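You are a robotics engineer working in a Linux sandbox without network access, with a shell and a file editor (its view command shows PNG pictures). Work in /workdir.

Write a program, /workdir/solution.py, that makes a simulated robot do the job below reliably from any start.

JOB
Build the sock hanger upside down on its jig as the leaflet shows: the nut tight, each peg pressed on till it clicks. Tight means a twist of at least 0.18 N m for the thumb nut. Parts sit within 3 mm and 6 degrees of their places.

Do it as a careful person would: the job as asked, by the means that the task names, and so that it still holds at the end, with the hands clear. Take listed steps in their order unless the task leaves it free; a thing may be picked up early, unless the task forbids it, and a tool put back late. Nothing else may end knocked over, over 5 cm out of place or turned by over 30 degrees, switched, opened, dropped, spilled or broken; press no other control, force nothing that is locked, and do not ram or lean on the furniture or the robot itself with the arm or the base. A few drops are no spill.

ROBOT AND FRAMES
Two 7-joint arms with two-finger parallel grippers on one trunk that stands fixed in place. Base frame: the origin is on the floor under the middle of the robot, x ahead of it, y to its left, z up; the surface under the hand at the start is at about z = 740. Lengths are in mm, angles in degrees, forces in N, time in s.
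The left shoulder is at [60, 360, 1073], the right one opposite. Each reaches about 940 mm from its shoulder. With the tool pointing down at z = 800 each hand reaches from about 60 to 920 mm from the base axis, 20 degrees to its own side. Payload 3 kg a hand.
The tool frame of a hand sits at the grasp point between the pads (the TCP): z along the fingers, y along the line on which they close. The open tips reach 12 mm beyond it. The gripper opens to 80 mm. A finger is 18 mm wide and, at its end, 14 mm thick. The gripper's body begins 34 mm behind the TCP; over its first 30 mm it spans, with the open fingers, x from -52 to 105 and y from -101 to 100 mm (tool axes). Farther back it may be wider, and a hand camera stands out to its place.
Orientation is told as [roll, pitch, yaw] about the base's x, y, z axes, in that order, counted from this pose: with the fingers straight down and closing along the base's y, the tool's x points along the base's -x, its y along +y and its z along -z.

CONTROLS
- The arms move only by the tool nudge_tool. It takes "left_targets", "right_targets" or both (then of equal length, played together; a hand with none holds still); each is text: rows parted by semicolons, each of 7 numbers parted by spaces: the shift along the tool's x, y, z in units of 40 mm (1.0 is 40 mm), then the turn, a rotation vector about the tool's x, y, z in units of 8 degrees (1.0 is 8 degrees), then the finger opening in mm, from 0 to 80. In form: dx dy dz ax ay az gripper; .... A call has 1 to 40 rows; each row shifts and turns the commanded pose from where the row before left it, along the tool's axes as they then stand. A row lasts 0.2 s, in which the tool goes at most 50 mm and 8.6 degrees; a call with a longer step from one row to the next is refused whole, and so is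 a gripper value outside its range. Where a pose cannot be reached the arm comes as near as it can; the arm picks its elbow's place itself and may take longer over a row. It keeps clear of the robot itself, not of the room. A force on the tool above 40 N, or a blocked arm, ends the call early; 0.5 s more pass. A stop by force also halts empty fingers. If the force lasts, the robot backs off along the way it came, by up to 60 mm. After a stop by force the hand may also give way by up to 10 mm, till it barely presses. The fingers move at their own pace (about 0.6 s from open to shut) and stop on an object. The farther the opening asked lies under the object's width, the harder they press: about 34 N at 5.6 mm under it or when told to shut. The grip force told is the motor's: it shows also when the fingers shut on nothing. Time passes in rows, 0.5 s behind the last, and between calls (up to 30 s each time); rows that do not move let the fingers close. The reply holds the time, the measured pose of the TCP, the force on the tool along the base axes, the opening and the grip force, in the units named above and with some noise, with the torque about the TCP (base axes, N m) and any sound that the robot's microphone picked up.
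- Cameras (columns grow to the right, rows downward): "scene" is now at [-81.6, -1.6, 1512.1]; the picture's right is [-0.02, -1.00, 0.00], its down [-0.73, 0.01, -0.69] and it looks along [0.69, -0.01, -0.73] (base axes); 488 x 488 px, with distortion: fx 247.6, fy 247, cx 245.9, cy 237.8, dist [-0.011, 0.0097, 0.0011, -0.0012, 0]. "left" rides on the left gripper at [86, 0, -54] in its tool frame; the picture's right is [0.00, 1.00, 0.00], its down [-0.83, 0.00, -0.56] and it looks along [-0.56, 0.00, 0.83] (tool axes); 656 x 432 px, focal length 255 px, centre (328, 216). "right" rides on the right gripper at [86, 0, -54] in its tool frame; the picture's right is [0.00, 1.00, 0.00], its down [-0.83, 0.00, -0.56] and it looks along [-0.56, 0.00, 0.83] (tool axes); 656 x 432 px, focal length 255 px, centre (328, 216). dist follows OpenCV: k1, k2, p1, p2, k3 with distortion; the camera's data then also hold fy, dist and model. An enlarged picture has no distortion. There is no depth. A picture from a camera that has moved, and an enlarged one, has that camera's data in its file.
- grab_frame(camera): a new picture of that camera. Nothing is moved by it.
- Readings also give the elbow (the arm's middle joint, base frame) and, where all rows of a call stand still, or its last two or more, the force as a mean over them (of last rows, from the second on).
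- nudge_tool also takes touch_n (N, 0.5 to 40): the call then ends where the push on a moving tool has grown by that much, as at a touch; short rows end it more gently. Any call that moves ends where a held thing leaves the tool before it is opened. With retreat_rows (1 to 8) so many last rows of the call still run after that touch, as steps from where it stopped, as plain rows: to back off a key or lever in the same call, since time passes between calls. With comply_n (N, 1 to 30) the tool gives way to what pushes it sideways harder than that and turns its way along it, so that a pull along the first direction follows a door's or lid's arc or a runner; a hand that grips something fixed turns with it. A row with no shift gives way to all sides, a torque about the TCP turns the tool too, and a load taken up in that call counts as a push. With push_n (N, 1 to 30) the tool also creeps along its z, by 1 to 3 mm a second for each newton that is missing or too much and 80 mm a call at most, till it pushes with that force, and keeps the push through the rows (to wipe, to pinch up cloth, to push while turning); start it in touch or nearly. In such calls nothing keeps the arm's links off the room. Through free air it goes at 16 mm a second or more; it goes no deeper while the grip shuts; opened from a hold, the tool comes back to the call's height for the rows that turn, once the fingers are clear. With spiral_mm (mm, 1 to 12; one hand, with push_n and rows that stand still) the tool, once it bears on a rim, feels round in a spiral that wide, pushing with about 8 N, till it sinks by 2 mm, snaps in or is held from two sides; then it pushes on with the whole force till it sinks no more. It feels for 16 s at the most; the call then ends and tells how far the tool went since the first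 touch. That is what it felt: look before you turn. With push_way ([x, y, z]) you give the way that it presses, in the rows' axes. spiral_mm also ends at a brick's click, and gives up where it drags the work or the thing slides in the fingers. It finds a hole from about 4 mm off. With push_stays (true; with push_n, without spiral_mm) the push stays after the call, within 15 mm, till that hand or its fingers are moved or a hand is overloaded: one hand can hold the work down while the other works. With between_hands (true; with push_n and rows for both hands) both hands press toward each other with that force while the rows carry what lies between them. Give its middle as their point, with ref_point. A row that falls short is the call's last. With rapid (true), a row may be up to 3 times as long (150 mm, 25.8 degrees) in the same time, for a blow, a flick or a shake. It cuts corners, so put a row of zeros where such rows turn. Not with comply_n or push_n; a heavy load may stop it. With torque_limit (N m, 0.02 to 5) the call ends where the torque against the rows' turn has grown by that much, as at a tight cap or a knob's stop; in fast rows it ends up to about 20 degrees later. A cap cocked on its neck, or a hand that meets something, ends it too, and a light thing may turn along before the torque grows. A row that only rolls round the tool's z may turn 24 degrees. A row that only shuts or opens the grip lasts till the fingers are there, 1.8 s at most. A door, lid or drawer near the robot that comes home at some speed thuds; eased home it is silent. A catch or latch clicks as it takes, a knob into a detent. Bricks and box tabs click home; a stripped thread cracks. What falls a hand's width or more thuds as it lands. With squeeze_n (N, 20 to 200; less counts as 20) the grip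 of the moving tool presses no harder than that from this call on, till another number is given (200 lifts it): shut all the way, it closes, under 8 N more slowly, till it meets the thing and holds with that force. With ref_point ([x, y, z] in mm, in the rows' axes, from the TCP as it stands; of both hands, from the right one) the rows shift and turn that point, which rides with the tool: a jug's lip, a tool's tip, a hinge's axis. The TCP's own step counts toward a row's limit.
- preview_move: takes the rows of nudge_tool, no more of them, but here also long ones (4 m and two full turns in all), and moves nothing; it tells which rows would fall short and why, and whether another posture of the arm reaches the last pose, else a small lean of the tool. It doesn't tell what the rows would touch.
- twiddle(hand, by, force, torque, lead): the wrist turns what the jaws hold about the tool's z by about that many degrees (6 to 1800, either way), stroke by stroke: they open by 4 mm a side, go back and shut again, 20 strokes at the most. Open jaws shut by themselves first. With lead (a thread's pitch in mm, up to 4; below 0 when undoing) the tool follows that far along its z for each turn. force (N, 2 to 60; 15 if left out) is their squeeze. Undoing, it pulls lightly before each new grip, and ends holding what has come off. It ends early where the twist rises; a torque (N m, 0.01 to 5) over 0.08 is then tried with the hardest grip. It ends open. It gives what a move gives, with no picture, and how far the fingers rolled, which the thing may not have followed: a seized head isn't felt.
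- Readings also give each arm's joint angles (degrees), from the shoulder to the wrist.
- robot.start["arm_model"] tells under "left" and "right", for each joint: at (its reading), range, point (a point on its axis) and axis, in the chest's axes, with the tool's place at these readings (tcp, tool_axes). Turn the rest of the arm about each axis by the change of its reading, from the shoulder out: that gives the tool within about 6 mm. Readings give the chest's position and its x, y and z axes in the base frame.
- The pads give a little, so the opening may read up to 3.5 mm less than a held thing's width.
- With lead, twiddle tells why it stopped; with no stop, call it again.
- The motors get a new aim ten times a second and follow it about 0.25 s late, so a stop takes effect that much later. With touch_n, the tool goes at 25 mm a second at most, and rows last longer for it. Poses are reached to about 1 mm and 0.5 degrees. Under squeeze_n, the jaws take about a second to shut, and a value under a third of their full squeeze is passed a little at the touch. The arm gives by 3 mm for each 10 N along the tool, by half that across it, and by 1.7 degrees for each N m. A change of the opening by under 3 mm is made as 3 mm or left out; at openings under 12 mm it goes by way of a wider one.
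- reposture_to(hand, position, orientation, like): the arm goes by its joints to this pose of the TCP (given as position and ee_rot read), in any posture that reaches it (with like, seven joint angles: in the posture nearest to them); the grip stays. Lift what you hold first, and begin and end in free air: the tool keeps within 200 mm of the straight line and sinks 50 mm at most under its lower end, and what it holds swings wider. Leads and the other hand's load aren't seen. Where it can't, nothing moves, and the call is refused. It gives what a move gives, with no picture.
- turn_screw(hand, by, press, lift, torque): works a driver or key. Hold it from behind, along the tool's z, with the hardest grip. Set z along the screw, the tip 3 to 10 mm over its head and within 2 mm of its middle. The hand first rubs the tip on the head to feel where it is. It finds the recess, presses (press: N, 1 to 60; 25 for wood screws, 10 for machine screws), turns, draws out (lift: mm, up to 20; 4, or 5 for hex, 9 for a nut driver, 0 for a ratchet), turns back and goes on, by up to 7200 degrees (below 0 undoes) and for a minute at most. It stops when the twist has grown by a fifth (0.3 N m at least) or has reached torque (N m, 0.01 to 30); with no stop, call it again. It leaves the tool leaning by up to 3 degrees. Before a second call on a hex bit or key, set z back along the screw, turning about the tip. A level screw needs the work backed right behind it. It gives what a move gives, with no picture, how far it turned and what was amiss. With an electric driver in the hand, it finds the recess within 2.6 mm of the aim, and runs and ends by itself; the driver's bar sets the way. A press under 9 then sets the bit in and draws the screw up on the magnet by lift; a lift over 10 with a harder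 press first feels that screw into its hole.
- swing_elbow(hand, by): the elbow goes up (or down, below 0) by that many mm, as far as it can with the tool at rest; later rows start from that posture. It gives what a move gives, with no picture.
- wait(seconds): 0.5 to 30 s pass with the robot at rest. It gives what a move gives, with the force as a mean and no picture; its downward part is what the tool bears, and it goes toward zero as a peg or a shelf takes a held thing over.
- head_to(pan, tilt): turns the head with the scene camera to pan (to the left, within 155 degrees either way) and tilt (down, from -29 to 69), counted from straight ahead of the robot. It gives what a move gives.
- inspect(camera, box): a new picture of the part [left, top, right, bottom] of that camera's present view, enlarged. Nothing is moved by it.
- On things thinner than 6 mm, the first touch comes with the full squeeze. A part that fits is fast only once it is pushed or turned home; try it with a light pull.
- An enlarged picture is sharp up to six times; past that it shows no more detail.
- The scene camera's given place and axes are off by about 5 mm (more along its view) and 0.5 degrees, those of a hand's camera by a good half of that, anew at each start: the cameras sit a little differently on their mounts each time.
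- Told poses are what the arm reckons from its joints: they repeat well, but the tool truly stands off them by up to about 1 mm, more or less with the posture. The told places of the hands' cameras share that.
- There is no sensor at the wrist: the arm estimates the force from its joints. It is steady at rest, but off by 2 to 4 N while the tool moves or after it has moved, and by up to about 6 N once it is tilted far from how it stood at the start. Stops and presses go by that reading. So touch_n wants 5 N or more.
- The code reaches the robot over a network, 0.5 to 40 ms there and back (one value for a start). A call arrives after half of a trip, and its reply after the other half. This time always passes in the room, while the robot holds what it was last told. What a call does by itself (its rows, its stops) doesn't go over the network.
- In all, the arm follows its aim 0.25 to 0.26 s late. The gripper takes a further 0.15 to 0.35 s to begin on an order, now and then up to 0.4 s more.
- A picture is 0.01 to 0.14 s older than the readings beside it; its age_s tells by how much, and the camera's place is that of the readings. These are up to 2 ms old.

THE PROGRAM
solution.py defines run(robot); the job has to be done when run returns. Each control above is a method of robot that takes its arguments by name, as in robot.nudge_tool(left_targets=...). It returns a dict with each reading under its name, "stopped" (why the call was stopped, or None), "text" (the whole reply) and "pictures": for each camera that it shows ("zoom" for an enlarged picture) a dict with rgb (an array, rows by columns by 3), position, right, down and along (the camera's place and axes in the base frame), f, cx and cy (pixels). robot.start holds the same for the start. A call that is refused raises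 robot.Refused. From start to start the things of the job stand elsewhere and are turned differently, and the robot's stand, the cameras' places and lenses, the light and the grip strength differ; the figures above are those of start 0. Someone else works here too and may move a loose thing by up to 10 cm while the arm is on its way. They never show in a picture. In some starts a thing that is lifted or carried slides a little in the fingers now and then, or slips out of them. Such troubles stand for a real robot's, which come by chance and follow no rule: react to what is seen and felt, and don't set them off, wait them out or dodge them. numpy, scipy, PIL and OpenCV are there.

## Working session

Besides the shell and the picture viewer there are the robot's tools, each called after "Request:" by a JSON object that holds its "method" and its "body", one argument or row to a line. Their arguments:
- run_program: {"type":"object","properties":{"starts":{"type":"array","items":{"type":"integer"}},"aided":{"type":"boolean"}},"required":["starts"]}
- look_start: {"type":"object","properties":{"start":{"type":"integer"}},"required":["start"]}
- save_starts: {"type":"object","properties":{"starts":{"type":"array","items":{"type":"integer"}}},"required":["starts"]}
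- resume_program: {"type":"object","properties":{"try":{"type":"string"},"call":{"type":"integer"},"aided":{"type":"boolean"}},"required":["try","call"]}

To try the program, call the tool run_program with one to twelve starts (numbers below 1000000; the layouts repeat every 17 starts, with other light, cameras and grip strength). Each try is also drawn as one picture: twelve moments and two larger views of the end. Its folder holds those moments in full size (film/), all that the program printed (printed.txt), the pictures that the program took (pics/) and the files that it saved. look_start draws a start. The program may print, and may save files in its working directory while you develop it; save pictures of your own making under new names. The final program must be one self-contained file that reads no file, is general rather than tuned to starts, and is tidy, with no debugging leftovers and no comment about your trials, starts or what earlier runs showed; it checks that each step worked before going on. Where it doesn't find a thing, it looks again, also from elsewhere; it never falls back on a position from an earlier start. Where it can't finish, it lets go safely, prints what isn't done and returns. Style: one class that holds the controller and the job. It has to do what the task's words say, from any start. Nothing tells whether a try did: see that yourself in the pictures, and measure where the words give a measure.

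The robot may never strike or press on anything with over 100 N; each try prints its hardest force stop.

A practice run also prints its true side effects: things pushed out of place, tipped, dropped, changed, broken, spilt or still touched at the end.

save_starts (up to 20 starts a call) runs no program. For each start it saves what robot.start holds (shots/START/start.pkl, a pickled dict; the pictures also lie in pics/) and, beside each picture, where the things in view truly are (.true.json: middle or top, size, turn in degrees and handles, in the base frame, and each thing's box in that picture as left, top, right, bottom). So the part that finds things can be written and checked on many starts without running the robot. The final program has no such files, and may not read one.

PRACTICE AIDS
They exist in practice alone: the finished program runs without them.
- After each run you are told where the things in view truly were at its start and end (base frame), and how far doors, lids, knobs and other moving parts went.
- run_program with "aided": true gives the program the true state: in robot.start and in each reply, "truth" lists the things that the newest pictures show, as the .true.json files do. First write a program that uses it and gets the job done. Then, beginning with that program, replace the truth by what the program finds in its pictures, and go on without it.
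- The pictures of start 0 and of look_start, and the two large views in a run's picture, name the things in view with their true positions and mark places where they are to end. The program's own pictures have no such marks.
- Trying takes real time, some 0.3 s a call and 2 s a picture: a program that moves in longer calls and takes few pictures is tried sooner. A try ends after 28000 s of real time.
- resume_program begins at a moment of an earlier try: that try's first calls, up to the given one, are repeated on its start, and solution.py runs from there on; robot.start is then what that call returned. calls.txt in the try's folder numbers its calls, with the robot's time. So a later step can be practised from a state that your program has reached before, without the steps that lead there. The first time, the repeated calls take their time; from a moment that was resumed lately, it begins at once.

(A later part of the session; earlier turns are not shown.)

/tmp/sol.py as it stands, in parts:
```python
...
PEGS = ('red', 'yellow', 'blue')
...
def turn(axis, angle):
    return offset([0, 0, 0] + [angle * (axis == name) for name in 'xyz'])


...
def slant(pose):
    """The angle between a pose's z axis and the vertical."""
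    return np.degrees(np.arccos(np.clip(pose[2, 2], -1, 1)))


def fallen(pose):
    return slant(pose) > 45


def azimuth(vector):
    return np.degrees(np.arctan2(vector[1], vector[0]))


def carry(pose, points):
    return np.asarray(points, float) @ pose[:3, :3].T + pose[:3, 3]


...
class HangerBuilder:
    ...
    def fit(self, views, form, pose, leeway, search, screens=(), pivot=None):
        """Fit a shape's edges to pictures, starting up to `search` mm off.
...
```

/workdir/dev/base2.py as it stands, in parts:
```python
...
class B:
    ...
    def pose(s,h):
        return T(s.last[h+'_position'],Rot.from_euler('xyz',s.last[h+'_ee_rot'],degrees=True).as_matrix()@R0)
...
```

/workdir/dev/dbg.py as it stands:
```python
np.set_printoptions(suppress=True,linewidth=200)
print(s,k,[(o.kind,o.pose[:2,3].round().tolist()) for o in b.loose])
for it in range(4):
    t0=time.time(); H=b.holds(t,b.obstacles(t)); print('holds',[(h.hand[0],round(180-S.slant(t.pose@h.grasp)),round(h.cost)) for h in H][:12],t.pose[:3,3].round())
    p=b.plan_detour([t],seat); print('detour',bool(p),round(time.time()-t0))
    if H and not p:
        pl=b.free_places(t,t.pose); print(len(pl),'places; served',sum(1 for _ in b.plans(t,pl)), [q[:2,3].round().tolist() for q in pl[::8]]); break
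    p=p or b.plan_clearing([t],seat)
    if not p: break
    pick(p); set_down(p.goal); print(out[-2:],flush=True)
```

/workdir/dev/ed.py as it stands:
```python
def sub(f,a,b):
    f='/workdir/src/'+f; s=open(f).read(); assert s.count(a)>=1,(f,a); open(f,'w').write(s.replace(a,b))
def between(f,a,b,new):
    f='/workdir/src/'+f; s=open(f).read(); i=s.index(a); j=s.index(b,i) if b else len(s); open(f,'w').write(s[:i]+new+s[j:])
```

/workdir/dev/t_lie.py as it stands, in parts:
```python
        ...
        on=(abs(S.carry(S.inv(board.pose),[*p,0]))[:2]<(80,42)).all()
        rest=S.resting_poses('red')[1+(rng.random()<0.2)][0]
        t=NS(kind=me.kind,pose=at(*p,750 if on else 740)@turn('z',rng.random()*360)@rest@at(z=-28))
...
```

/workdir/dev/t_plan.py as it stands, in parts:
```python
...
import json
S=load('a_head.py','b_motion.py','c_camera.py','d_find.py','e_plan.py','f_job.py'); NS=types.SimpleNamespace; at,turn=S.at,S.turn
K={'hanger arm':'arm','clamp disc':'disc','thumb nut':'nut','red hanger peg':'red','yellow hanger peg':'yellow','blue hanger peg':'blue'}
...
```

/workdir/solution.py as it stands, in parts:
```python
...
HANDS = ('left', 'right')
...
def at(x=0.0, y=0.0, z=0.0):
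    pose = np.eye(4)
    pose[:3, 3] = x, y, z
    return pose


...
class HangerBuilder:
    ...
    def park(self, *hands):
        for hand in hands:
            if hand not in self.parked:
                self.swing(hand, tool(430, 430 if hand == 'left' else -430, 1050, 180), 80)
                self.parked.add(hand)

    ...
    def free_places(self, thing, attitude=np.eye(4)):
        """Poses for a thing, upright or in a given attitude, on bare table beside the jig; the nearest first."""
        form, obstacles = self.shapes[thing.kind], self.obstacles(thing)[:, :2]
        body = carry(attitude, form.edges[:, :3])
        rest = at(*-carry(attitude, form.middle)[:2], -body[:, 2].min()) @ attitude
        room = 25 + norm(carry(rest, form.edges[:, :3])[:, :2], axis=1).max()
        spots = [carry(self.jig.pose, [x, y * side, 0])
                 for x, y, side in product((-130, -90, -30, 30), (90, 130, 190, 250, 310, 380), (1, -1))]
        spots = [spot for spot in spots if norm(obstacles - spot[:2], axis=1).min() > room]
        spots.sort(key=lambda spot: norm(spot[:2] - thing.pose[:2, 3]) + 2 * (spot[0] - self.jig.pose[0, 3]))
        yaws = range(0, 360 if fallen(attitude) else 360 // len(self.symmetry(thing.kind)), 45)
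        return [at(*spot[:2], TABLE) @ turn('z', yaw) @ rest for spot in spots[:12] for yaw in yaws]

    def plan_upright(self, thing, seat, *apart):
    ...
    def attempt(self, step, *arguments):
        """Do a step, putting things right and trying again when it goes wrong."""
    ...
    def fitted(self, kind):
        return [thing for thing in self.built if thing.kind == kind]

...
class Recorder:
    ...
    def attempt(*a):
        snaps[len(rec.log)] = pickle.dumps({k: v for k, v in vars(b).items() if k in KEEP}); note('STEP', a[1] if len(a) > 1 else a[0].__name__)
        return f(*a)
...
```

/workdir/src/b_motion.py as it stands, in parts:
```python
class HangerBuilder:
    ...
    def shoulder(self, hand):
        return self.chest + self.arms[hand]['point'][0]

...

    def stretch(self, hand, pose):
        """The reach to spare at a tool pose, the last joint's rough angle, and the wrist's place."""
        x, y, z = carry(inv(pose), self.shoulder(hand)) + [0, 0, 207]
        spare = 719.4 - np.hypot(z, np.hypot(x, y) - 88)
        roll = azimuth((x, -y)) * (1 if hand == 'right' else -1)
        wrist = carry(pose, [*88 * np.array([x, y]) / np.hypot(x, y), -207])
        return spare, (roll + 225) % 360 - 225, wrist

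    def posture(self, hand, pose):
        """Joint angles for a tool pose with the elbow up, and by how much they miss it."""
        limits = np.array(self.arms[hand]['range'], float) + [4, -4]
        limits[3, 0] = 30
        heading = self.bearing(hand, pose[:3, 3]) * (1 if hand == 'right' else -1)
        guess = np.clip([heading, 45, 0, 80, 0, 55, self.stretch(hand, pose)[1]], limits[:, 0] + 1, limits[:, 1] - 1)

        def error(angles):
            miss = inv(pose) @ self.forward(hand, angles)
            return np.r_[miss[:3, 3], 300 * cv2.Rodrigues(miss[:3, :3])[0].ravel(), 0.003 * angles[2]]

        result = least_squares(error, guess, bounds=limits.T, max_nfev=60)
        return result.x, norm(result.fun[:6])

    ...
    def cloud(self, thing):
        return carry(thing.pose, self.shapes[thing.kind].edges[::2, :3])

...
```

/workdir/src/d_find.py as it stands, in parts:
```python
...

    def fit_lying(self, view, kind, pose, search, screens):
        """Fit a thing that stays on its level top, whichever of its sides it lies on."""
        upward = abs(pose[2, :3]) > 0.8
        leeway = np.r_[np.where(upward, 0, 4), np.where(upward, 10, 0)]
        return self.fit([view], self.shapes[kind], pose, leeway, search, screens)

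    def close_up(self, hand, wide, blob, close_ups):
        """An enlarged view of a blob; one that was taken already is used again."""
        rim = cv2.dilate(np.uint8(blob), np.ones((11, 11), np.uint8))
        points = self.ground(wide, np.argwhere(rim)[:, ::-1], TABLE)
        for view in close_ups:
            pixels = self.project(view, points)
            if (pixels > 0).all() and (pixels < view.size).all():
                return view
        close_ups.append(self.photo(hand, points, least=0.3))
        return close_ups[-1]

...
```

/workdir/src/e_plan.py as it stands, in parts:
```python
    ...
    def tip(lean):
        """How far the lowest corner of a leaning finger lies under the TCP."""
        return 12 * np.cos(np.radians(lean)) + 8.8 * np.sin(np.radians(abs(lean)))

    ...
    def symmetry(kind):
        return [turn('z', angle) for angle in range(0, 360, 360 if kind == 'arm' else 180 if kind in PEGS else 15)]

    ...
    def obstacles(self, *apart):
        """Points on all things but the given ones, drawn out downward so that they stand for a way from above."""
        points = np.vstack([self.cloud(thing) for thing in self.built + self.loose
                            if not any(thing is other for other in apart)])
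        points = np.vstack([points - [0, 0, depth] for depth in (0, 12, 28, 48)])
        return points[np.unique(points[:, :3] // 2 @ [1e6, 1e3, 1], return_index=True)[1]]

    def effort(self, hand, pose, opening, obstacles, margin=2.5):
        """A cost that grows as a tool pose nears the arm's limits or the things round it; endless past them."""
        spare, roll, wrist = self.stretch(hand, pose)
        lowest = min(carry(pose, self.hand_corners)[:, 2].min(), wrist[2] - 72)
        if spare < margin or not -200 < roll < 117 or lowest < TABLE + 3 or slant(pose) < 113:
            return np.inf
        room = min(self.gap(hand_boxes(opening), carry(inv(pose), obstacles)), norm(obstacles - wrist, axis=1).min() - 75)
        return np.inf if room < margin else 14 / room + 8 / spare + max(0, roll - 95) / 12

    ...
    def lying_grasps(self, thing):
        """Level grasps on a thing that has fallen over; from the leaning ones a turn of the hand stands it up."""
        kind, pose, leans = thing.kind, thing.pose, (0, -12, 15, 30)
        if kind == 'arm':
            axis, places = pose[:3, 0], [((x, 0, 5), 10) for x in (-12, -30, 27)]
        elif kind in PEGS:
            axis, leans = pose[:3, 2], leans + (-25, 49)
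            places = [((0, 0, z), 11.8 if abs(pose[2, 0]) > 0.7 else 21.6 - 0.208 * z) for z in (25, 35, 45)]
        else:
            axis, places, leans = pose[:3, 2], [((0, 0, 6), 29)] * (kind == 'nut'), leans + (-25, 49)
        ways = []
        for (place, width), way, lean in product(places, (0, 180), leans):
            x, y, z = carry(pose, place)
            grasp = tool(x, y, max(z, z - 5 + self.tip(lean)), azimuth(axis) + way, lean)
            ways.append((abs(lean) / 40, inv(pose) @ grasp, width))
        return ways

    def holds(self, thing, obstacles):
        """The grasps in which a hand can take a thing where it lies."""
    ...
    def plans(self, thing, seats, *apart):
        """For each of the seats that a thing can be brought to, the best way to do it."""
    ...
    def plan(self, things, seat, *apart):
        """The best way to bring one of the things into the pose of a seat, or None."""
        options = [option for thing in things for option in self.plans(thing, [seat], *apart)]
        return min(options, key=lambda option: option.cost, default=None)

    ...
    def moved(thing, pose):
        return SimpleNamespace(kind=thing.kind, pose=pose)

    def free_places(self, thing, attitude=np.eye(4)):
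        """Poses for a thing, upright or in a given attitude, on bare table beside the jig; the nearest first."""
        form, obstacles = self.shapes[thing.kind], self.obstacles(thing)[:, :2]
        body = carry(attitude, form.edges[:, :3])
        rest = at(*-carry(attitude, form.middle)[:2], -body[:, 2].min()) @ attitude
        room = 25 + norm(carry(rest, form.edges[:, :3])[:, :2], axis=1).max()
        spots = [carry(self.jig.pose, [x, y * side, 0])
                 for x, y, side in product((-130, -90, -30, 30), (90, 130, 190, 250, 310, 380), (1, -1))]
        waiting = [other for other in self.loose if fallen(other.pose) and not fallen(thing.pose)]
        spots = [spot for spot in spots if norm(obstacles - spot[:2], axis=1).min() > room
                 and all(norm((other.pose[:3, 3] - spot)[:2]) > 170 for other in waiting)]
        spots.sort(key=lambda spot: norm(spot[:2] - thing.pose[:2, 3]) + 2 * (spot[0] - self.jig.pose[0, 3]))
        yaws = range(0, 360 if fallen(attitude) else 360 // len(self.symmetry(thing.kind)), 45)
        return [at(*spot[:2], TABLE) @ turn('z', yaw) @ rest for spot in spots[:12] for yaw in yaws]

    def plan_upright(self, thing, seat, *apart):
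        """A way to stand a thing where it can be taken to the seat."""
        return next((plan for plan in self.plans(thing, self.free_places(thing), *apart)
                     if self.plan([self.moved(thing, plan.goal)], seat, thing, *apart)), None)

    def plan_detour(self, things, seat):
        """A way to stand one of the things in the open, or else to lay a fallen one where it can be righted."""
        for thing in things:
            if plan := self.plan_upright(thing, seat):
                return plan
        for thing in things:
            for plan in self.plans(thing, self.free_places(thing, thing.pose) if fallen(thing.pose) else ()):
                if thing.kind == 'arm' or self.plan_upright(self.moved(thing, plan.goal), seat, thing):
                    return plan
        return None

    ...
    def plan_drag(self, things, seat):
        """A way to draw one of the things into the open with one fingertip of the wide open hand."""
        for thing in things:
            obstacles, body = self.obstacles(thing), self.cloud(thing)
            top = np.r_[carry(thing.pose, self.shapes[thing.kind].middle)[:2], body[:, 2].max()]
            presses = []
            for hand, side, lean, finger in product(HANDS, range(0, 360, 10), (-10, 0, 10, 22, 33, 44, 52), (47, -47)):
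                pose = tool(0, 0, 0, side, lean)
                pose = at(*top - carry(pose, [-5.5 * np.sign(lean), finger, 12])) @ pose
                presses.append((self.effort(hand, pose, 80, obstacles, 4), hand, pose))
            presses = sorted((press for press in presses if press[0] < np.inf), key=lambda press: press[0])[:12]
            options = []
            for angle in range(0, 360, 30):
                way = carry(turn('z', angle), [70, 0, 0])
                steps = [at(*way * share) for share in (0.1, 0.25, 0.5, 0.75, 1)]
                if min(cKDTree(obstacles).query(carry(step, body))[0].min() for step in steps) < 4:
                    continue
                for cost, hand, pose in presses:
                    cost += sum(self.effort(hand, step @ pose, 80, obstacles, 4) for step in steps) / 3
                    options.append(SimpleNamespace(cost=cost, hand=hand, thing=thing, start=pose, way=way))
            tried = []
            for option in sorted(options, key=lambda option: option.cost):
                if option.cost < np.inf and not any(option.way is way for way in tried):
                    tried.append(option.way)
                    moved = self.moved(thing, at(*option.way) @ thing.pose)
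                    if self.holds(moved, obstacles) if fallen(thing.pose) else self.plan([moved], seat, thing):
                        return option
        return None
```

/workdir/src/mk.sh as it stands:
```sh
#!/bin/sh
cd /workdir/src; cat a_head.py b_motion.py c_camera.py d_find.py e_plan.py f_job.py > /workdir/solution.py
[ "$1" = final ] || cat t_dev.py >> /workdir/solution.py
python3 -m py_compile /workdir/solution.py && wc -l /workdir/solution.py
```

```bash
cd /workdir/dev; python3 - <<'E'
from ed import *
between('b_motion.py',"    def stretch(","    def posture(",'''    def stretch(self, hand, pose):
        """The reach to spare at a tool pose, the last joint's rough angle, and the middles of the wrist's two knuckles."""
        x, y, z = carry(inv(pose), self.shoulder(hand)) + [0, 0, 207]
        side, distance = 1 if hand == 'right' else -1, np.hypot(x, y)
        wrist = np.array([[88 * x - inward * y, 88 * y + inward * x, -207 * distance] for inward in (0, 50 * side)])
        roll = (azimuth((x, -y)) * side + 225) % 360 - 225
        return 719.4 - np.hypot(z, distance - 88), roll, carry(pose, wrist / distance)

''')
sub('e_plan.py',"wrist[2] - 72)","wrist[:, 2].min() - 72)")
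sub('e_plan.py',"norm(obstacles - wrist, axis=1).min() - 75)","norm(obstacles - wrist[:, None], axis=2).min() - 72)")
sub('e_plan.py',"leans + (-25, 49)\n            places = [((0, 0, z), 11.8 if abs(pose[2, 0]) > 0.7 else 21.6 - 0.208 * z) for z in (25, 35, 45)]","leans + (-25, 48, 52)\n            places = [((0, 0, z), 11.8 if abs(pose[2, 0]) > 0.7 else 21.6 - 0.208 * z) for z in (25, 38, 50)]")
sub('e_plan.py',"""        waiting = [other for other in self.loose if fallen(other.pose) and not fallen(thing.pose)]
        spots = [spot for spot in spots if norm(obstacles - spot[:2], axis=1).min() > room
                 and all(norm((other.pose[:3, 3] - spot)[:2]) > 170 for other in waiting)]
        spots.sort(key=lambda spot: norm(spot[:2] - thing.pose[:2, 3]) + 2 * (spot[0] - self.jig.pose[0, 3]))
""","""        spots = [spot for spot in spots if norm(obstacles - spot[:2], axis=1).min() > room]
        waiting = [other.pose[:2, 3] for other in self.loose if fallen(other.pose) and not fallen(thing.pose)]
        spots.sort(key=lambda spot: 2 * spot[0] + (-norm(spot[:2] - waiting[0]) if waiting else
                                                   norm(spot[:2] - thing.pose[:2, 3])))
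""")
sub('e_plan.py',"for spot in spots[:12] for yaw","for spot in spots[:12 if fallen(attitude) else 30] for yaw")
sub('e_plan.py',"""            obstacles, body = self.obstacles(thing), self.cloud(thing)
""","""            obstacles, body = self.obstacles(thing), self.cloud(thing)
            if fallen(thing.pose) and self.holds(thing, obstacles):
                continue
""")
E
export OMP_NUM_THREADS=1; (timeout 280 python3 t_lie.py 1 20 > /tmp/p1.txt 2>&1 & timeout 280 python3 t_lie.py 2 20 > /tmp/p2.txt 2>&1; wait); cat /tmp/p1.txt /tmp/p2.txt | sed 's/\. */ /g; s/STAND/ST/g' | cut -c1-200;  (python3 t_plan.py 0 1 2 3 4 5 6 7 > /tmp/p1.txt &  python3 t_plan.py 8 9 10 11 12 13 14 15 16 > /tmp/p2.txt; wait); cat /tmp/p1.txt /tmp/p2.txt | cut -c1-230 | sed 's/rR0.57:4 yR19.57:8//; s/yR0.57:[34]//g; s/bR0.52:[12]//g'
```

```text
8 5 [ 732 -144 ]  7s DRAG[ -0 -70 ]/2 R48>48:5 LAY[ 671 -414 ] R25>65:3 ST[ 645 -400 ] R0>0:1 ok
4 7 [ 696 -250 ] board 1s R25>65:8 ST[ 645 -150 ] R40>40:6 ok
6 4 [ 796 -205 ] board 7s R40>40:7 ST[645 290 ] R40>40:8 ST[645 230 ] R0>0:4 LAY[ 643 -239 ] L48>42:4 ST[ 645 -210 ] R0>0:1 ok
1 8 [ 650 -167 ]  5s R0>0:1 LAY[ 652 -178 ] L25>65:6 ST[ 645 -150 ] R0>0:1 ok
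5 8 [ 790 -198 ]  3s R12>12:3 LAY[ 634 -124 ] R25>65:2 ST[ 645 -110 ] R26>26:5 ok
7 6 [ 740 -151 ]  10s DRAG[-70 0 ]/3 R48>48:4 LAY[ 643 -182 ] R25>65:4 ST[ 645 -210 ] R33>33:6 ok
11 5 [ 748 -181 ]  8s R33>33:4 ST[645 290 ] R25>65:3 ST[ 645 -150 ] R0>0:1 ok
14 2 [ 788 -173 ]  1s R52>38:6 ST[ 645 -150 ] L0>0:2 ok
14 8 [ 813 -287 ] board 1s R25>65:4 ST[ 645 -270 ] R0>0:1 ok
7 7 [ 742 -289 ] board 1s R25>65:6 ST[ 645 -210 ] R40>40:6 ok
15 1 [ 678 -210 ] board 12s R33>33:6 ST[645 290 ] R19>19:4 ST[645 230 ] R8>8:3 ST[645 170 ] R12>12:4 LAY[ 634 -374 ] R25>65:2 ST[ 645 -400 ] R0>0:2 ok
13 7 [ 707 -194 ] board 6s R15>15:8 LAY[658 -85 ] R25>65:2 ST[ 645 -110 ] R43>43:6 ok
9 4 [ 691 -254 ] board 96s R33>33:4 ST[645 290 ] R19>19:4 ST[645 230 ] R0>0:2 ST[645 170 ] R0>0:2 ST[645 110 ] R52>44:4 ST[ 645 -150 ] R0>0:1 ok
13 4 [ 745 -221 ] board 8s R33>33:5 ST[645 290 ] R19>19:3 ST[645 230 ] R0>0:4 LAY[664 -89 ] R52>38:5 ST[ 645 -110 ] R26>26:5 ok
2 6 [ 697 -218 ] board 4s R15>15:5 LAY[670 -96 ] L25>65:2 ST[ 645 -110 ] L15>15:3 ok
3 5 [ 797 -198 ]  7s R33>33:5 ST[645 290 ] DRAG[ 35 -61 ]/6 R0>0:3 LAY[ 674 -329 ] R25>65:2 ST[ 645 -330 ] R0>0:1 ok
12 5 [ 770 -248 ] board 7s R33>33:5 ST[645 290 ] R19>19:3 ST[645 230 ] R12>12:3 LAY[ 653 -298 ] R48>42:4 ST[ 645 -270 ] R0>0:1 ok
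15 7 [ 703 -188 ] board 3s R0>0:3 LAY[ 653 -428 ] R25>65:2 ST[ 645 -400 ] R40>40:8 ok
10 7 [ 787 -223 ]  4s DRAG[-70 0 ]/2 R25>65:2 ST[ 645 -210 ] R40>40:6 ok
10 5 [ 789 -192 ]  5s DRAG[-70 0 ]/2 R0>0:2 LAY[ 646 -239 ] R25>65:3 ST[ 645 -210 ] R0>0:1 ok
14 3 [ 892 -328 ]  9s R19>19:4 ST[645 230 ] R0>0:5 ST[645 170 ] R0>0:2 ST[645 110 ] R8>8:3 ST[685 70 ] R26>26:5 ST[ 645 -110 ] no way was found to take the yellow peg
4 2 [ 742 -203 ]  7s DRAG[-61 35 ]/2 R15>15:3 LAY[ 673 -156 ] R52>38:4 ST[ 645 -150 ] L0>0:2 ok
9 6 [ 671 -219 ] board 1s L25>65:3 ST[ 645 -150 ] L0>0:2 ok
8 7 [659 -91 ]  5s R0>0:3 LAY[645 81 ] L25>65:2 ST[645 70 ] R43>43:6 ok
1 6 [ 715 -178 ]  66s R33>33:4 ST[645 290 ] no way was found to take the blue peg
8 6 [688 -84 ]  10s DRAG[-70 0 ]/3 L30>30:4 LAY[640 41 ] L25>65:2 ST[645 70 ] L43>43:5 ok
13 5 [ 700 -177 ] board 10s R33>33:4 ST[645 290 ] R26>26:4 ST[645 230 ] no way was found to take the blue peg
4 4 [ 777 -210 ]  6s DRAG[ 35 -61 ]/4 R0>0:2 LAY[ 674 -150 ] L25>65:2 ST[ 645 -150 ] R0>0:1 ok
0 5 [ 774 -256 ] board 6s R33>33:5 ST[645 290 ] R19>19:4 ST[645 230 ] R15>15:7 LAY[ 672 -281 ] R52>38:3 ST[ 645 -270 ] R0>0:1 ok
16 5 [ 737 -334 ] board 4s R33>33:4 ST[645 290 ] R30>30:6 LAY[ 643 -182 ] R25>65:6 ST[ 645 -210 ] R0>0:1 ok
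0 3 [ 723 -381 ] board 5s R19>19:3 ST[645 230 ] R48>48:4 LAY[ 636 -297 ] R48>42:6 ST[ 645 -270 ] R19>19:6 ok
4 3 [ 725 -396 ] board 1s R52>38:5 ST[ 645 -150 ] R19>19:6 ok
14 2 [ 802 -347 ] board 4s R33>33:6 ST[645 290 ] R30>30:3 LAY[ 617 -337 ] R25>65:3 ST[ 645 -330 ] R15>15:7 ok
11 8 [ 772 -211 ]  2s R12>12:2 LAY[ 664 -232 ] R25>65:2 ST[ 645 -210 ] R0>0:1 ok
16 1 [ 726 -154 ]  3s R30>30:4 LAY[650 -82 ] R25>65:2 ST[ 645 -110 ] R43>43:5 ok
6 5 [ 807 -242 ] board 108s R40>40:7 ST[645 290 ] R19>19:5 ST[645 230 ] R0>0:2 ST[645 170 ] no way was found to take the blue peg
0 8 [ 713 -223 ]  1s R25>65:2 ST[ 645 -210 ] R0>0:1 ok
9 1 [ 729 -175 ]  5s DRAG[-70 0 ]/2 L25>65:2 ST[ 645 -150 ] R0>0:1 ok
6 6 [820 -87 ]  6s R40>40:6 ST[645 290 ] no way was found to take the blue peg
0 8 [ 675 -198 ]  2s R0>0:1 LAY[ 617 -212 ] R25>65:2 ST[ 645 -210 ] R0>0:1 ok
0 8s aR38/-22:6 aL0/-22:3 aL20/-22:9 aL10/-22:7 dL20/19:4 nL33/16:5  yR15/57:8   bR40/52:6 bR40/52:7  
1 9s aR12/0:6 aL0/-22:6 aL20/-22:8 aL38/-22:4 RELAY aL0/-22:2 dL20/19:4 nL33/16:4  yR15/57:8   bR40/52:6 bR33/52:6  
2 9s aR12/16:8 aL0/-22:3 aL20/-22:8 aL0/-22:2 dL10/18:4 nL46/16:6  yR15/57:8   bR40/52:6 bR33/52:6  bR19/52:3
3 10s aR12/-22:3 aL0/-22:3 aL20/-22:8 aL0/-22:2 dL20/19:4 DRAG[ 0. 70.]/3 nL33/16:4  yR15/57:8   bR40/57:6 bR33/52:7  
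4 8s aR0/-22:2 aL0/-22:3 aL20/-22:8 aL0/-22:5 dL46/19:6 nL27/16:5  yR15/57:8   bR40/52:6 bR33/52:6  
5 10s aR12/16:7 aL0/-22:3 aL20/-22:8 aL0/-22:3 dL20/19:4 DRAG[-35.  61.]/3 nL20/16:3  yR15/57:8   bR40/52:6 bR33/52:6  
6 7s aR12/-12:5 aL0/-22:3 aL20/-22:8 aL0/-22:3 dL10/18:4 nL27/16:5  yR15/57:8   bR40/57:6 bR40/52:8  bR43/52:5
7 14s aR33/-22:5 aL0/-22:4 aL20/-22:10 aL27/-22:3 RELAY aL0/-22:2 dL33/20:5 DRAG[ 0. 70.]/3 nL10/15:3  yR15/57:8   bR40/52:6 bR33/52:6  
8 10s aR12/-22:4 aL0/-22:3 aL20/-22:9 aL0/-22:2 dL10/18:4 nL20/16:3  yL0/57:4   bR40/52:6 bL0/52:2  
9 12s aR12/-22:3 aL0/-22:3 aL20/-22:8 aL0/-22:2 dL38/20:5 DRAG[-35.  61.]/4 nL46/16:4  yR15/57:8   bR40/52:6 bR33/52:6  
10 9s aR12/-22:3 aL0/-22:3 aL20/-22:9 aL0/-22:2 dL27/19:5 nL27/16:4  yR15/57:8   bR40/52:6 bR33/52:7  
11 9s aR38/-22:5 aL0/-22:3 aL20/-22:8 aL0/-22:2 dL20/19:4 nL27/16:4  yR15/57:8   bR40/52:6 bR33/52:6  
12 9s aR12/-12:5 aL0/-22:4 aL20/-22:9 aL0/-22:2 dL10/18:4 nL33/16:4  yR15/57:8   bR40/52:6 bR33/52:6  
13 11s aR12/16:7 aL0/-22:2 aL20/-22:9 aL0/-22:3 dL10/18:4 DRAG[ 0. 70.]/4 nL20/16:4  yR15/57:8   bR40/52:6 bR33/52:6  bR0/52:3
14 8s aR12/-22:3 aL0/-22:3 aL20/-22:8 aL0/-22:2 dL20/19:4 nL27/16:4  yR15/57:8  yR26/57:6 bR40/52:6 bR33/52:6  bR8/52:2
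15 10s aR0/-22:2 aL0/-22:3 aL20/-22:8 aL0/-22:2 dL20/19:4 nL27/16:4  yR15/57:8   bR40/52:6 bR33/52:6  bR26/52:3
16 9s aR0/-22:2 aL0/-22:3 aL20/-22:8 aL0/-22:2 dL42/20:6 nL20/16:3  yR15/57:8   bR40/52:6 bR33/52:6  
```

```bash
cd /workdir/dev; python3 - <<'E'
from ed import *
sub('e_plan.py',"max(z, z - 5 + self.tip(lean))","z - 3.8 + self.tip(lean)")
sub('e_plan.py',"(-25, 48, 52)","(-25, 48, 51)")
between('d_find.py',"    def fit_lying(","    def close_up(",'''    def fit_lying(self, view, kind, pose, search, screens):
        """Fit a thing that stays on its level top, whichever of its sides it lies on."""
        upward = abs(pose[2, :3]) > 0.8
        leeway = np.r_[np.where(upward, 0, 4), np.where(upward, 10, 0)]
        return self.fit([view], self.shapes[kind], pose, leeway, search, screens)

''')
E
export OMP_NUM_THREADS=1; sed -i 's/rng.random()<0.2/rng.random()<float(__import__("os").environ.get("EDGE",0.2))/' t_lie.py; (EDGE=1 timeout 280 python3 t_lie.py 3 12 > /tmp/p1.txt 2>&1 & EDGE=1 timeout 280 python3 t_lie.py 4 12 > /tmp/p2.txt 2>&1; wait); cat /tmp/p1.txt /tmp/p2.txt | sed 's/\. */ /g; s/STAND/ST/g' | cut -c1-200
```

```text
13 1 [ 716 -173 ]  24s R33>33:5 ST[645 290 ] R19>19:5 ST[645 230 ] R0>0:2 ST[645 170 ] R0>0:2 ST[645 110 ] R0>0:2 ST[ 645 -400 ] no way was found to take the yellow peg
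15 5 [ 703 -205 ] board 54s R33>33:5 ST[645 290 ] R19>19:3 ST[645 230 ] R0>0:2 ST[645 170 ] no way was found to take the blue peg
3 7 [ 762 -293 ] board 104s R33>33:4 ST[645 290 ] no way was found to take the blue peg
15 2 [ 714 -116 ]  37s R33>33:5 ST[645 290 ] R19>19:5 ST[645 230 ] R0>0:2 ST[645 170 ] R0>0:1 ST[ 645 -400 ] no way was found to take the yellow peg
15 4 [ 681 -174 ] board 42s R33>33:5 ST[645 290 ] R19>19:3 ST[645 230 ] R0>0:2 ST[645 170 ] R0>0:2 ST[645 110 ] no way was found to take the yellow peg
12 8 [ 799 -226 ]  2s no way was found to take the blue peg
10 7 [ 801 -272 ] board 104s R33>33:4 ST[645 290 ] no way was found to take the blue peg
9 8 [ 607 -331 ] board 53s no way was found to take the blue peg
```

```bash
cd /workdir/dev; python3 - <<'E'
from ed import *
between('e_plan.py',"    def plan_upright","    def plan_detour",'''    def plan_upright(self, thing, seat, *apart):
        """A way to stand a thing where it can be taken to the seat; a peg off its narrow side may rock the last bit."""
        narrow = thing.kind in PEGS and abs(thing.pose[2, 0]) > 0.7
        places = self.free_places(thing, turn('y', 6 * narrow * np.sign(thing.pose[2, 0])))
        return next((plan for plan in self.plans(thing, places, *apart)
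                     if self.plan([self.moved(thing, plan.goal)], seat, thing, *apart)), None)

''')
sub('e_plan.py',"range(0, 360 if fallen(attitude) else 360 // len(self.symmetry(thing.kind)), 45)","range(0, 360 if slant(attitude) > 1 else 360 // len(self.symmetry(thing.kind)), 45)")
sub('e_plan.py',"6 * narrow * np.sign(thing.pose[2, 0])","6 * narrow")
E
export OMP_NUM_THREADS=1; (EDGE=1 timeout 280 python3 t_lie.py 3 12 > /tmp/p1.txt 2>&1 & EDGE=1 timeout 280 python3 t_lie.py 4 12 > /tmp/p2.txt 2>&1; wait); cat /tmp/p1.txt /tmp/p2.txt | sed 's/\. */ /g; s/STAND/ST/g' | cut -c1-200
```

```text
13 1 [ 716 -173 ]  23s R33>33:5 ST[645 290 ] R19>19:5 ST[645 230 ] R0>0:2 ST[645 170 ] R0>0:2 ST[645 110 ] R0>0:2 ST[ 645 -400 ] no way was found to take the yellow peg
15 5 [ 703 -205 ] board 7s R33>33:5 ST[645 290 ] R19>19:3 ST[645 230 ] R48>42:3 ST[ 642 -110 ] R34>40:6 ok
3 7 [ 762 -293 ] board 2s R0>0:2 LAY[ 619 -318 ] R25>65:5 ST[ 643 -333 ] R46>40:6 ok
15 2 [ 714 -116 ]  43s R33>33:5 ST[645 290 ] R19>19:5 ST[645 230 ] R0>0:2 ST[645 170 ] R0>0:1 ST[ 645 -400 ] no way was found to take the yellow peg
15 4 [ 681 -174 ] board 16s R33>33:5 ST[645 290 ] R19>19:3 ST[645 230 ] R0>0:2 ST[645 170 ] R30>30:3 LAY[ 650 -429 ] R25>65:4 ST[ 643 -403 ] R6>0:1 ok
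8 5 [ 607 -150 ] board 6s R30>30:6 LAY[625 130 ] R25>65:3 ST[642 110 ] R6>0:2 ok
3 7 [ 769 -247 ] board 4s R0>0:3 LAY[ 653 -358 ] R25>65:2 ST[ 643 -333 ] R46>40:6 ok
15 8 [ 679 -262 ] board 1s R51>39:3 ST[ 682 -270 ] R6>0:1 ok
16 1 [ 694 -190 ]  13s R48>48:5 LAY[617 173 ] L25>65:2 ST[643 167 ] R2>8:3 ok
8 2 [ 588 -159 ] board 13s L0>0:4 ST[645 360 ] L0>0:2 ST[645 290 ] L25>25:3 LAY[653 137 ] R25>65:2 ST[642 110 ] L6>0:2 ok
0 2 [ 724 -238 ]  1s R25>65:3 ST[ 643 -213 ] R21>15:7 ok
11 2 [ 664 -222 ]  6s R15>15:2 LAY[ 644 -239 ] L25>65:2 ST[ 642 -210 ] L20>26:4 ok
12 8 [ 799 -226 ]  2s no way was found to take the blue peg
10 7 [ 801 -272 ] board 2s R12>12:3 LAY[ 617 -265 ] R48>42:3 ST[ 643 -273 ] R46>40:6 ok
9 8 [ 607 -331 ] board 1s R25>65:3 ST[ 643 -333 ] R6>0:1 ok
1 2 [ 617 -236 ]  1s L25>65:2 ST[ 642 -150 ] L6>0:2 ok
3 2 [ 799 -183 ]  8s R33>33:5 ST[645 290 ] R19>19:5 ST[645 230 ] R15>15:5 LAY[ 661 -174 ] L25>65:6 ST[ 642 -150 ] L6>0:2 ok
13 6 [ 732 -184 ] board 5s R12>12:3 LAY[647 -82 ] R25>65:2 ST[642 70 ] L37>43:6 ok
2 1 [ 732 -144 ]  9s DRAG[-70 0 ]/5 R0>0:2 LAY[645 -82 ] R25>65:4 ST[642 70 ] R37>43:6 ok
5 3 [ 830 -182 ]  2s R0>0:3 LAY[ 655 -237 ] L25>65:2 ST[ 642 -210 ] R13>19:6 ok
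0 7 [ 759 -271 ] board 3s R0>0:3 LAY[ 642 -299 ] L48>42:5 ST[ 642 -270 ] R34>40:6 ok
16 1 [707 -81 ]  13s DRAG[-61 -35 ]/2 R0>0:3 LAY[655 -83 ] R48>42:3 ST[ 642 -110 ] R37>43:6 ok
16 6 [ 797 -211 ]  3s R0>0:5 LAY[ 665 -231 ] L25>65:2 ST[ 642 -210 ] L13>19:3 ok
9 4 [ 693 -180 ]  13s L48>48:4 LAY[657 136 ] R25>65:3 ST[642 110 ] L6>0:1 ok
```

```bash
cd /workdir/dev; python3 - <<'E'
from ed import *
sub('e_plan.py',"""            for angle in range(0, 360, 30):
                way = carry(turn('z', angle), [70, 0, 0])""","""            for angle, (length, extra) in product(range(0, 360, 30), ((70, 0), (30, 4))):
                way = carry(turn('z', angle), [length, 0, 0])""")
sub('e_plan.py',"cost += sum(self.effort(hand, step @ pose","cost += extra + sum(self.effort(hand, step @ pose")
E
cd ../src; cat > t_exp.py <<'E'

RESUME = ('025_start4', 214)


def job(b, note):
    b.tight = True; b.loose = []; b.parked = {'left'}; b.opening['right'] = 80
    b.attempt(b.fit_part, 'red', b.hub, at(z=36) @ turn('z', 90))
    arms = sorted(b.fitted('arm'), key=lambda arm: -arm.pose[:2, 3] @ (2, 1))
    for (kind, x), arm in product((('yellow', 5), ('blue', 49)), arms):
        b.attempt(b.fit_part, kind, arm, at(x, 0, 10))
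    b.park(*HANDS)
E
./mk.sh; cat t_exp.py >> ../solution.py; tail -3 /workdir/runs/027_start4/calls.txt
```

```text
1371 /workdir/solution.py
300 607.3 s nudge_tool
301 608.4 s nudge_tool
302 608.4 s grab_frame
```

```bash
cd /workdir/src; wc -l *.py; cat mk.sh; cat t_exp.py; cat t_dev.py
```

```text
  159 a_head.py
  153 b_motion.py
  166 c_camera.py
  214 d_find.py
  183 e_plan.py
  409 f_job.py
   16 t_collect.py
   87 t_dev.py
   11 t_exp.py
 1398 total
#!/bin/sh
cd /workdir/src; cat a_head.py b_motion.py c_camera.py d_find.py e_plan.py f_job.py > /workdir/solution.py
[ "$1" = final ] || cat t_dev.py >> /workdir/solution.py
python3 -m py_compile /workdir/solution.py && wc -l /workdir/solution.py

RESUME = ('025_start4', 214)


def job(b, note):
    b.tight = True; b.loose = []; b.parked = {'left'}; b.opening['right'] = 80
    b.attempt(b.fit_part, 'red', b.hub, at(z=36) @ turn('z', 90))
    arms = sorted(b.fitted('arm'), key=lambda arm: -arm.pose[:2, 3] @ (2, 1))
    for (kind, x), arm in product((('yellow', 5), ('blue', 49)), arms):
        b.attempt(b.fit_part, kind, arm, at(x, 0, 10))
    b.park(*HANDS)


class Recorder:
    def __init__(s, robot):
        s.r = robot; s.start = robot.start; s.Refused = robot.Refused; s.log = []; s.fits = {}
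    def __getattr__(s, name):
        def call(**kw):
            try: r = getattr(s.r, name)(**kw)
            except s.Refused as e:
                s.log.append((name, kw, str(e))); raise
            lite = dict(r); lite['pictures'] = {k: {a: b for a, b in p.items() if a != 'rgb'} for k, p in r.get('pictures', {}).items()}
            s.log.append((name, kw, lite))
            return r
        return call


def instrument(b, rec, out):
    import time
    def note(*a): out.append('[%d] ' % len(rec.log) + ' '.join(str(x) for x in a))
    def fmt(M): return '%s%s' % (M[:3, 3].round(1).tolist(), spin(M).round(1).tolist())
    def wrap(name, after):
        f = getattr(b, name)
        def g(*a, **k):
            try: r = f(*a, **k)
            except RuntimeError as e:
                if name in ('move', 'pick', 'install', 'fit_part'): note('!!', name, e)
                raise
            after(r, *a, **k); return r
        setattr(b, name, g)
    def mv(r, hand, *poses, **k):
        S = b.state
        note('  move', hand[0], S['t'], S[hand + '_position'], (b.tcp(hand) - poses[-1])[:3, 3].round(1).tolist() if poses else '', k.get('touch_n', ''), 'STOP' if S['stopped'] else '', 'F', S[hand + '_force'], 'w', S[hand + '_grip_width'], S.get('heard', ''), 'q', np.round(S[hand + '_joint angles']).astype(int).tolist())
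    wrap('move', mv)
    last = {}
    def ft(r, views, form, pose, *a, **k):
        last['fit'] = '%s %.2f' % (fmt(inv(pose) @ r[0]), r[1])
        kind = next((n for n, f in b.shapes.items() if f is form), 'group')
        rec.fits.setdefault(len(rec.log), []).append((kind, pose, r[0], r[1]))
    wrap('fit', ft)
    wrap('measure', lambda r, *a, **k: note(' measure', last['fit']))
    ch = b.check_hold
    def check_hold():
        before = b.held.in_hand; n = len(rec.log) + 1; r = ch()
        note(' hold', fmt(inv(before) @ b.held.in_hand), '%.2f' % max(f[3] for f in rec.fits[n])); return r
    b.check_hold = check_hold
    wrap('straighten', lambda r, t: note('CENTRE', t.kind, '', spin(t.seat)[2].round(), '.'))
    def turns(r):
        tr = [t['yaw'] + 90 for l in rec.log[-14:] if isinstance(l[2], dict) for t in l[2].get('truth', []) if t['name'] == 'hanger hub']
        note('ASIDE', 'yYXx', r.round(1), 'hub', (b.hub.pose - b.home)[1, 3].round(1), spin(inv(b.home) @ b.hub.pose)[2].round(1), 'true', tr[-1:])
    wrap('arm_turns', turns)
    wrap('pick', lambda r, p: note(' picked', last['fit']))
    wrap('calibrate', lambda r, h: note('cal', h, last['fit']))
    wrap('locate', lambda r, h, base, **k: note(' locate', base.kind, fmt(base.pose)))
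    wrap('lower', lambda r, *a: note(' lower %.1f' % r))
    wrap('press', lambda r, h, g, e: note(' press', r, (b.tcp(h) - g)[:3, 3].round(1).tolist()))
    wrap('survey', lambda r, x, y: note('survey', round(x), round(y), ['%s %d %d %d y%d s%d q%.2f' % (t.kind, *t.pose[:3, 3], np.degrees(np.arctan2(t.pose[1, 0], t.pose[0, 0])), slant(t.pose), t.quality) for t in b.loose if norm(t.pose[:2, 3] - (x, y)) < 170]))
    def pl(p):
        if p: note('PLAN', p.thing.kind, p.hand, 'cost %.1f' % p.cost, p.thing.pose[:3, 3].round().tolist(), '->', p.goal[:3, 3].round().tolist(), 'grasp', p.grasp[:3, 3].round().tolist(), 'lean %.0f' % (180 - slant(p.thing.pose @ p.grasp)), 'open', p.opening)
    pk = b.pick; b.pick = lambda p: (pl(p), pk(p))
    wrap('set_down', lambda r, p: note('SETDOWN', fmt(p)))
    wrap('plan_drag', lambda p, *a: p and note('DRAG', p.hand, fmt(p.start), p.way.round(), '%.1f' % p.cost))
    return note


def job(b, note): b.build()


RESUME = None
KEEP = ('opening', 'mount', 'parked', 'loose', 'built', 'jig', 'hub', 'held', 'pressing', 'home', 'tight', 'state')


def run(robot):
    import pickle, traceback
    rec = Recorder(robot); out = []; snaps = {}
    if RESUME:
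        d = pickle.load(open('/workdir/runs/%s/log.pkl' % RESUME[0], 'rb')); rec.start = d['start']
    b = HangerBuilder(rec)
    if RESUME: vars(b).update(pickle.loads(d['snaps'][RESUME[1]])); b.state = robot.start
    note = instrument(b, rec, out); f = b.attempt
    def attempt(*a):
        snaps[len(rec.log)] = pickle.dumps({k: v for k, v in vars(b).items() if k in KEEP}); note('STEP', a[1] if len(a) > 1 else a[0].__name__)
        return f(*a)
    b.attempt = attempt
    try: job(b, note)
    except Exception: print(traceback.format_exc()[-500:])
    finally:
        pickle.dump(dict(start=rec.start, log=rec.log, fits=rec.fits, mount=b.mount, snaps=snaps), open('log.pkl', 'wb')); open('trace.txt', 'w').write('\n'.join(out) + '\n')
```

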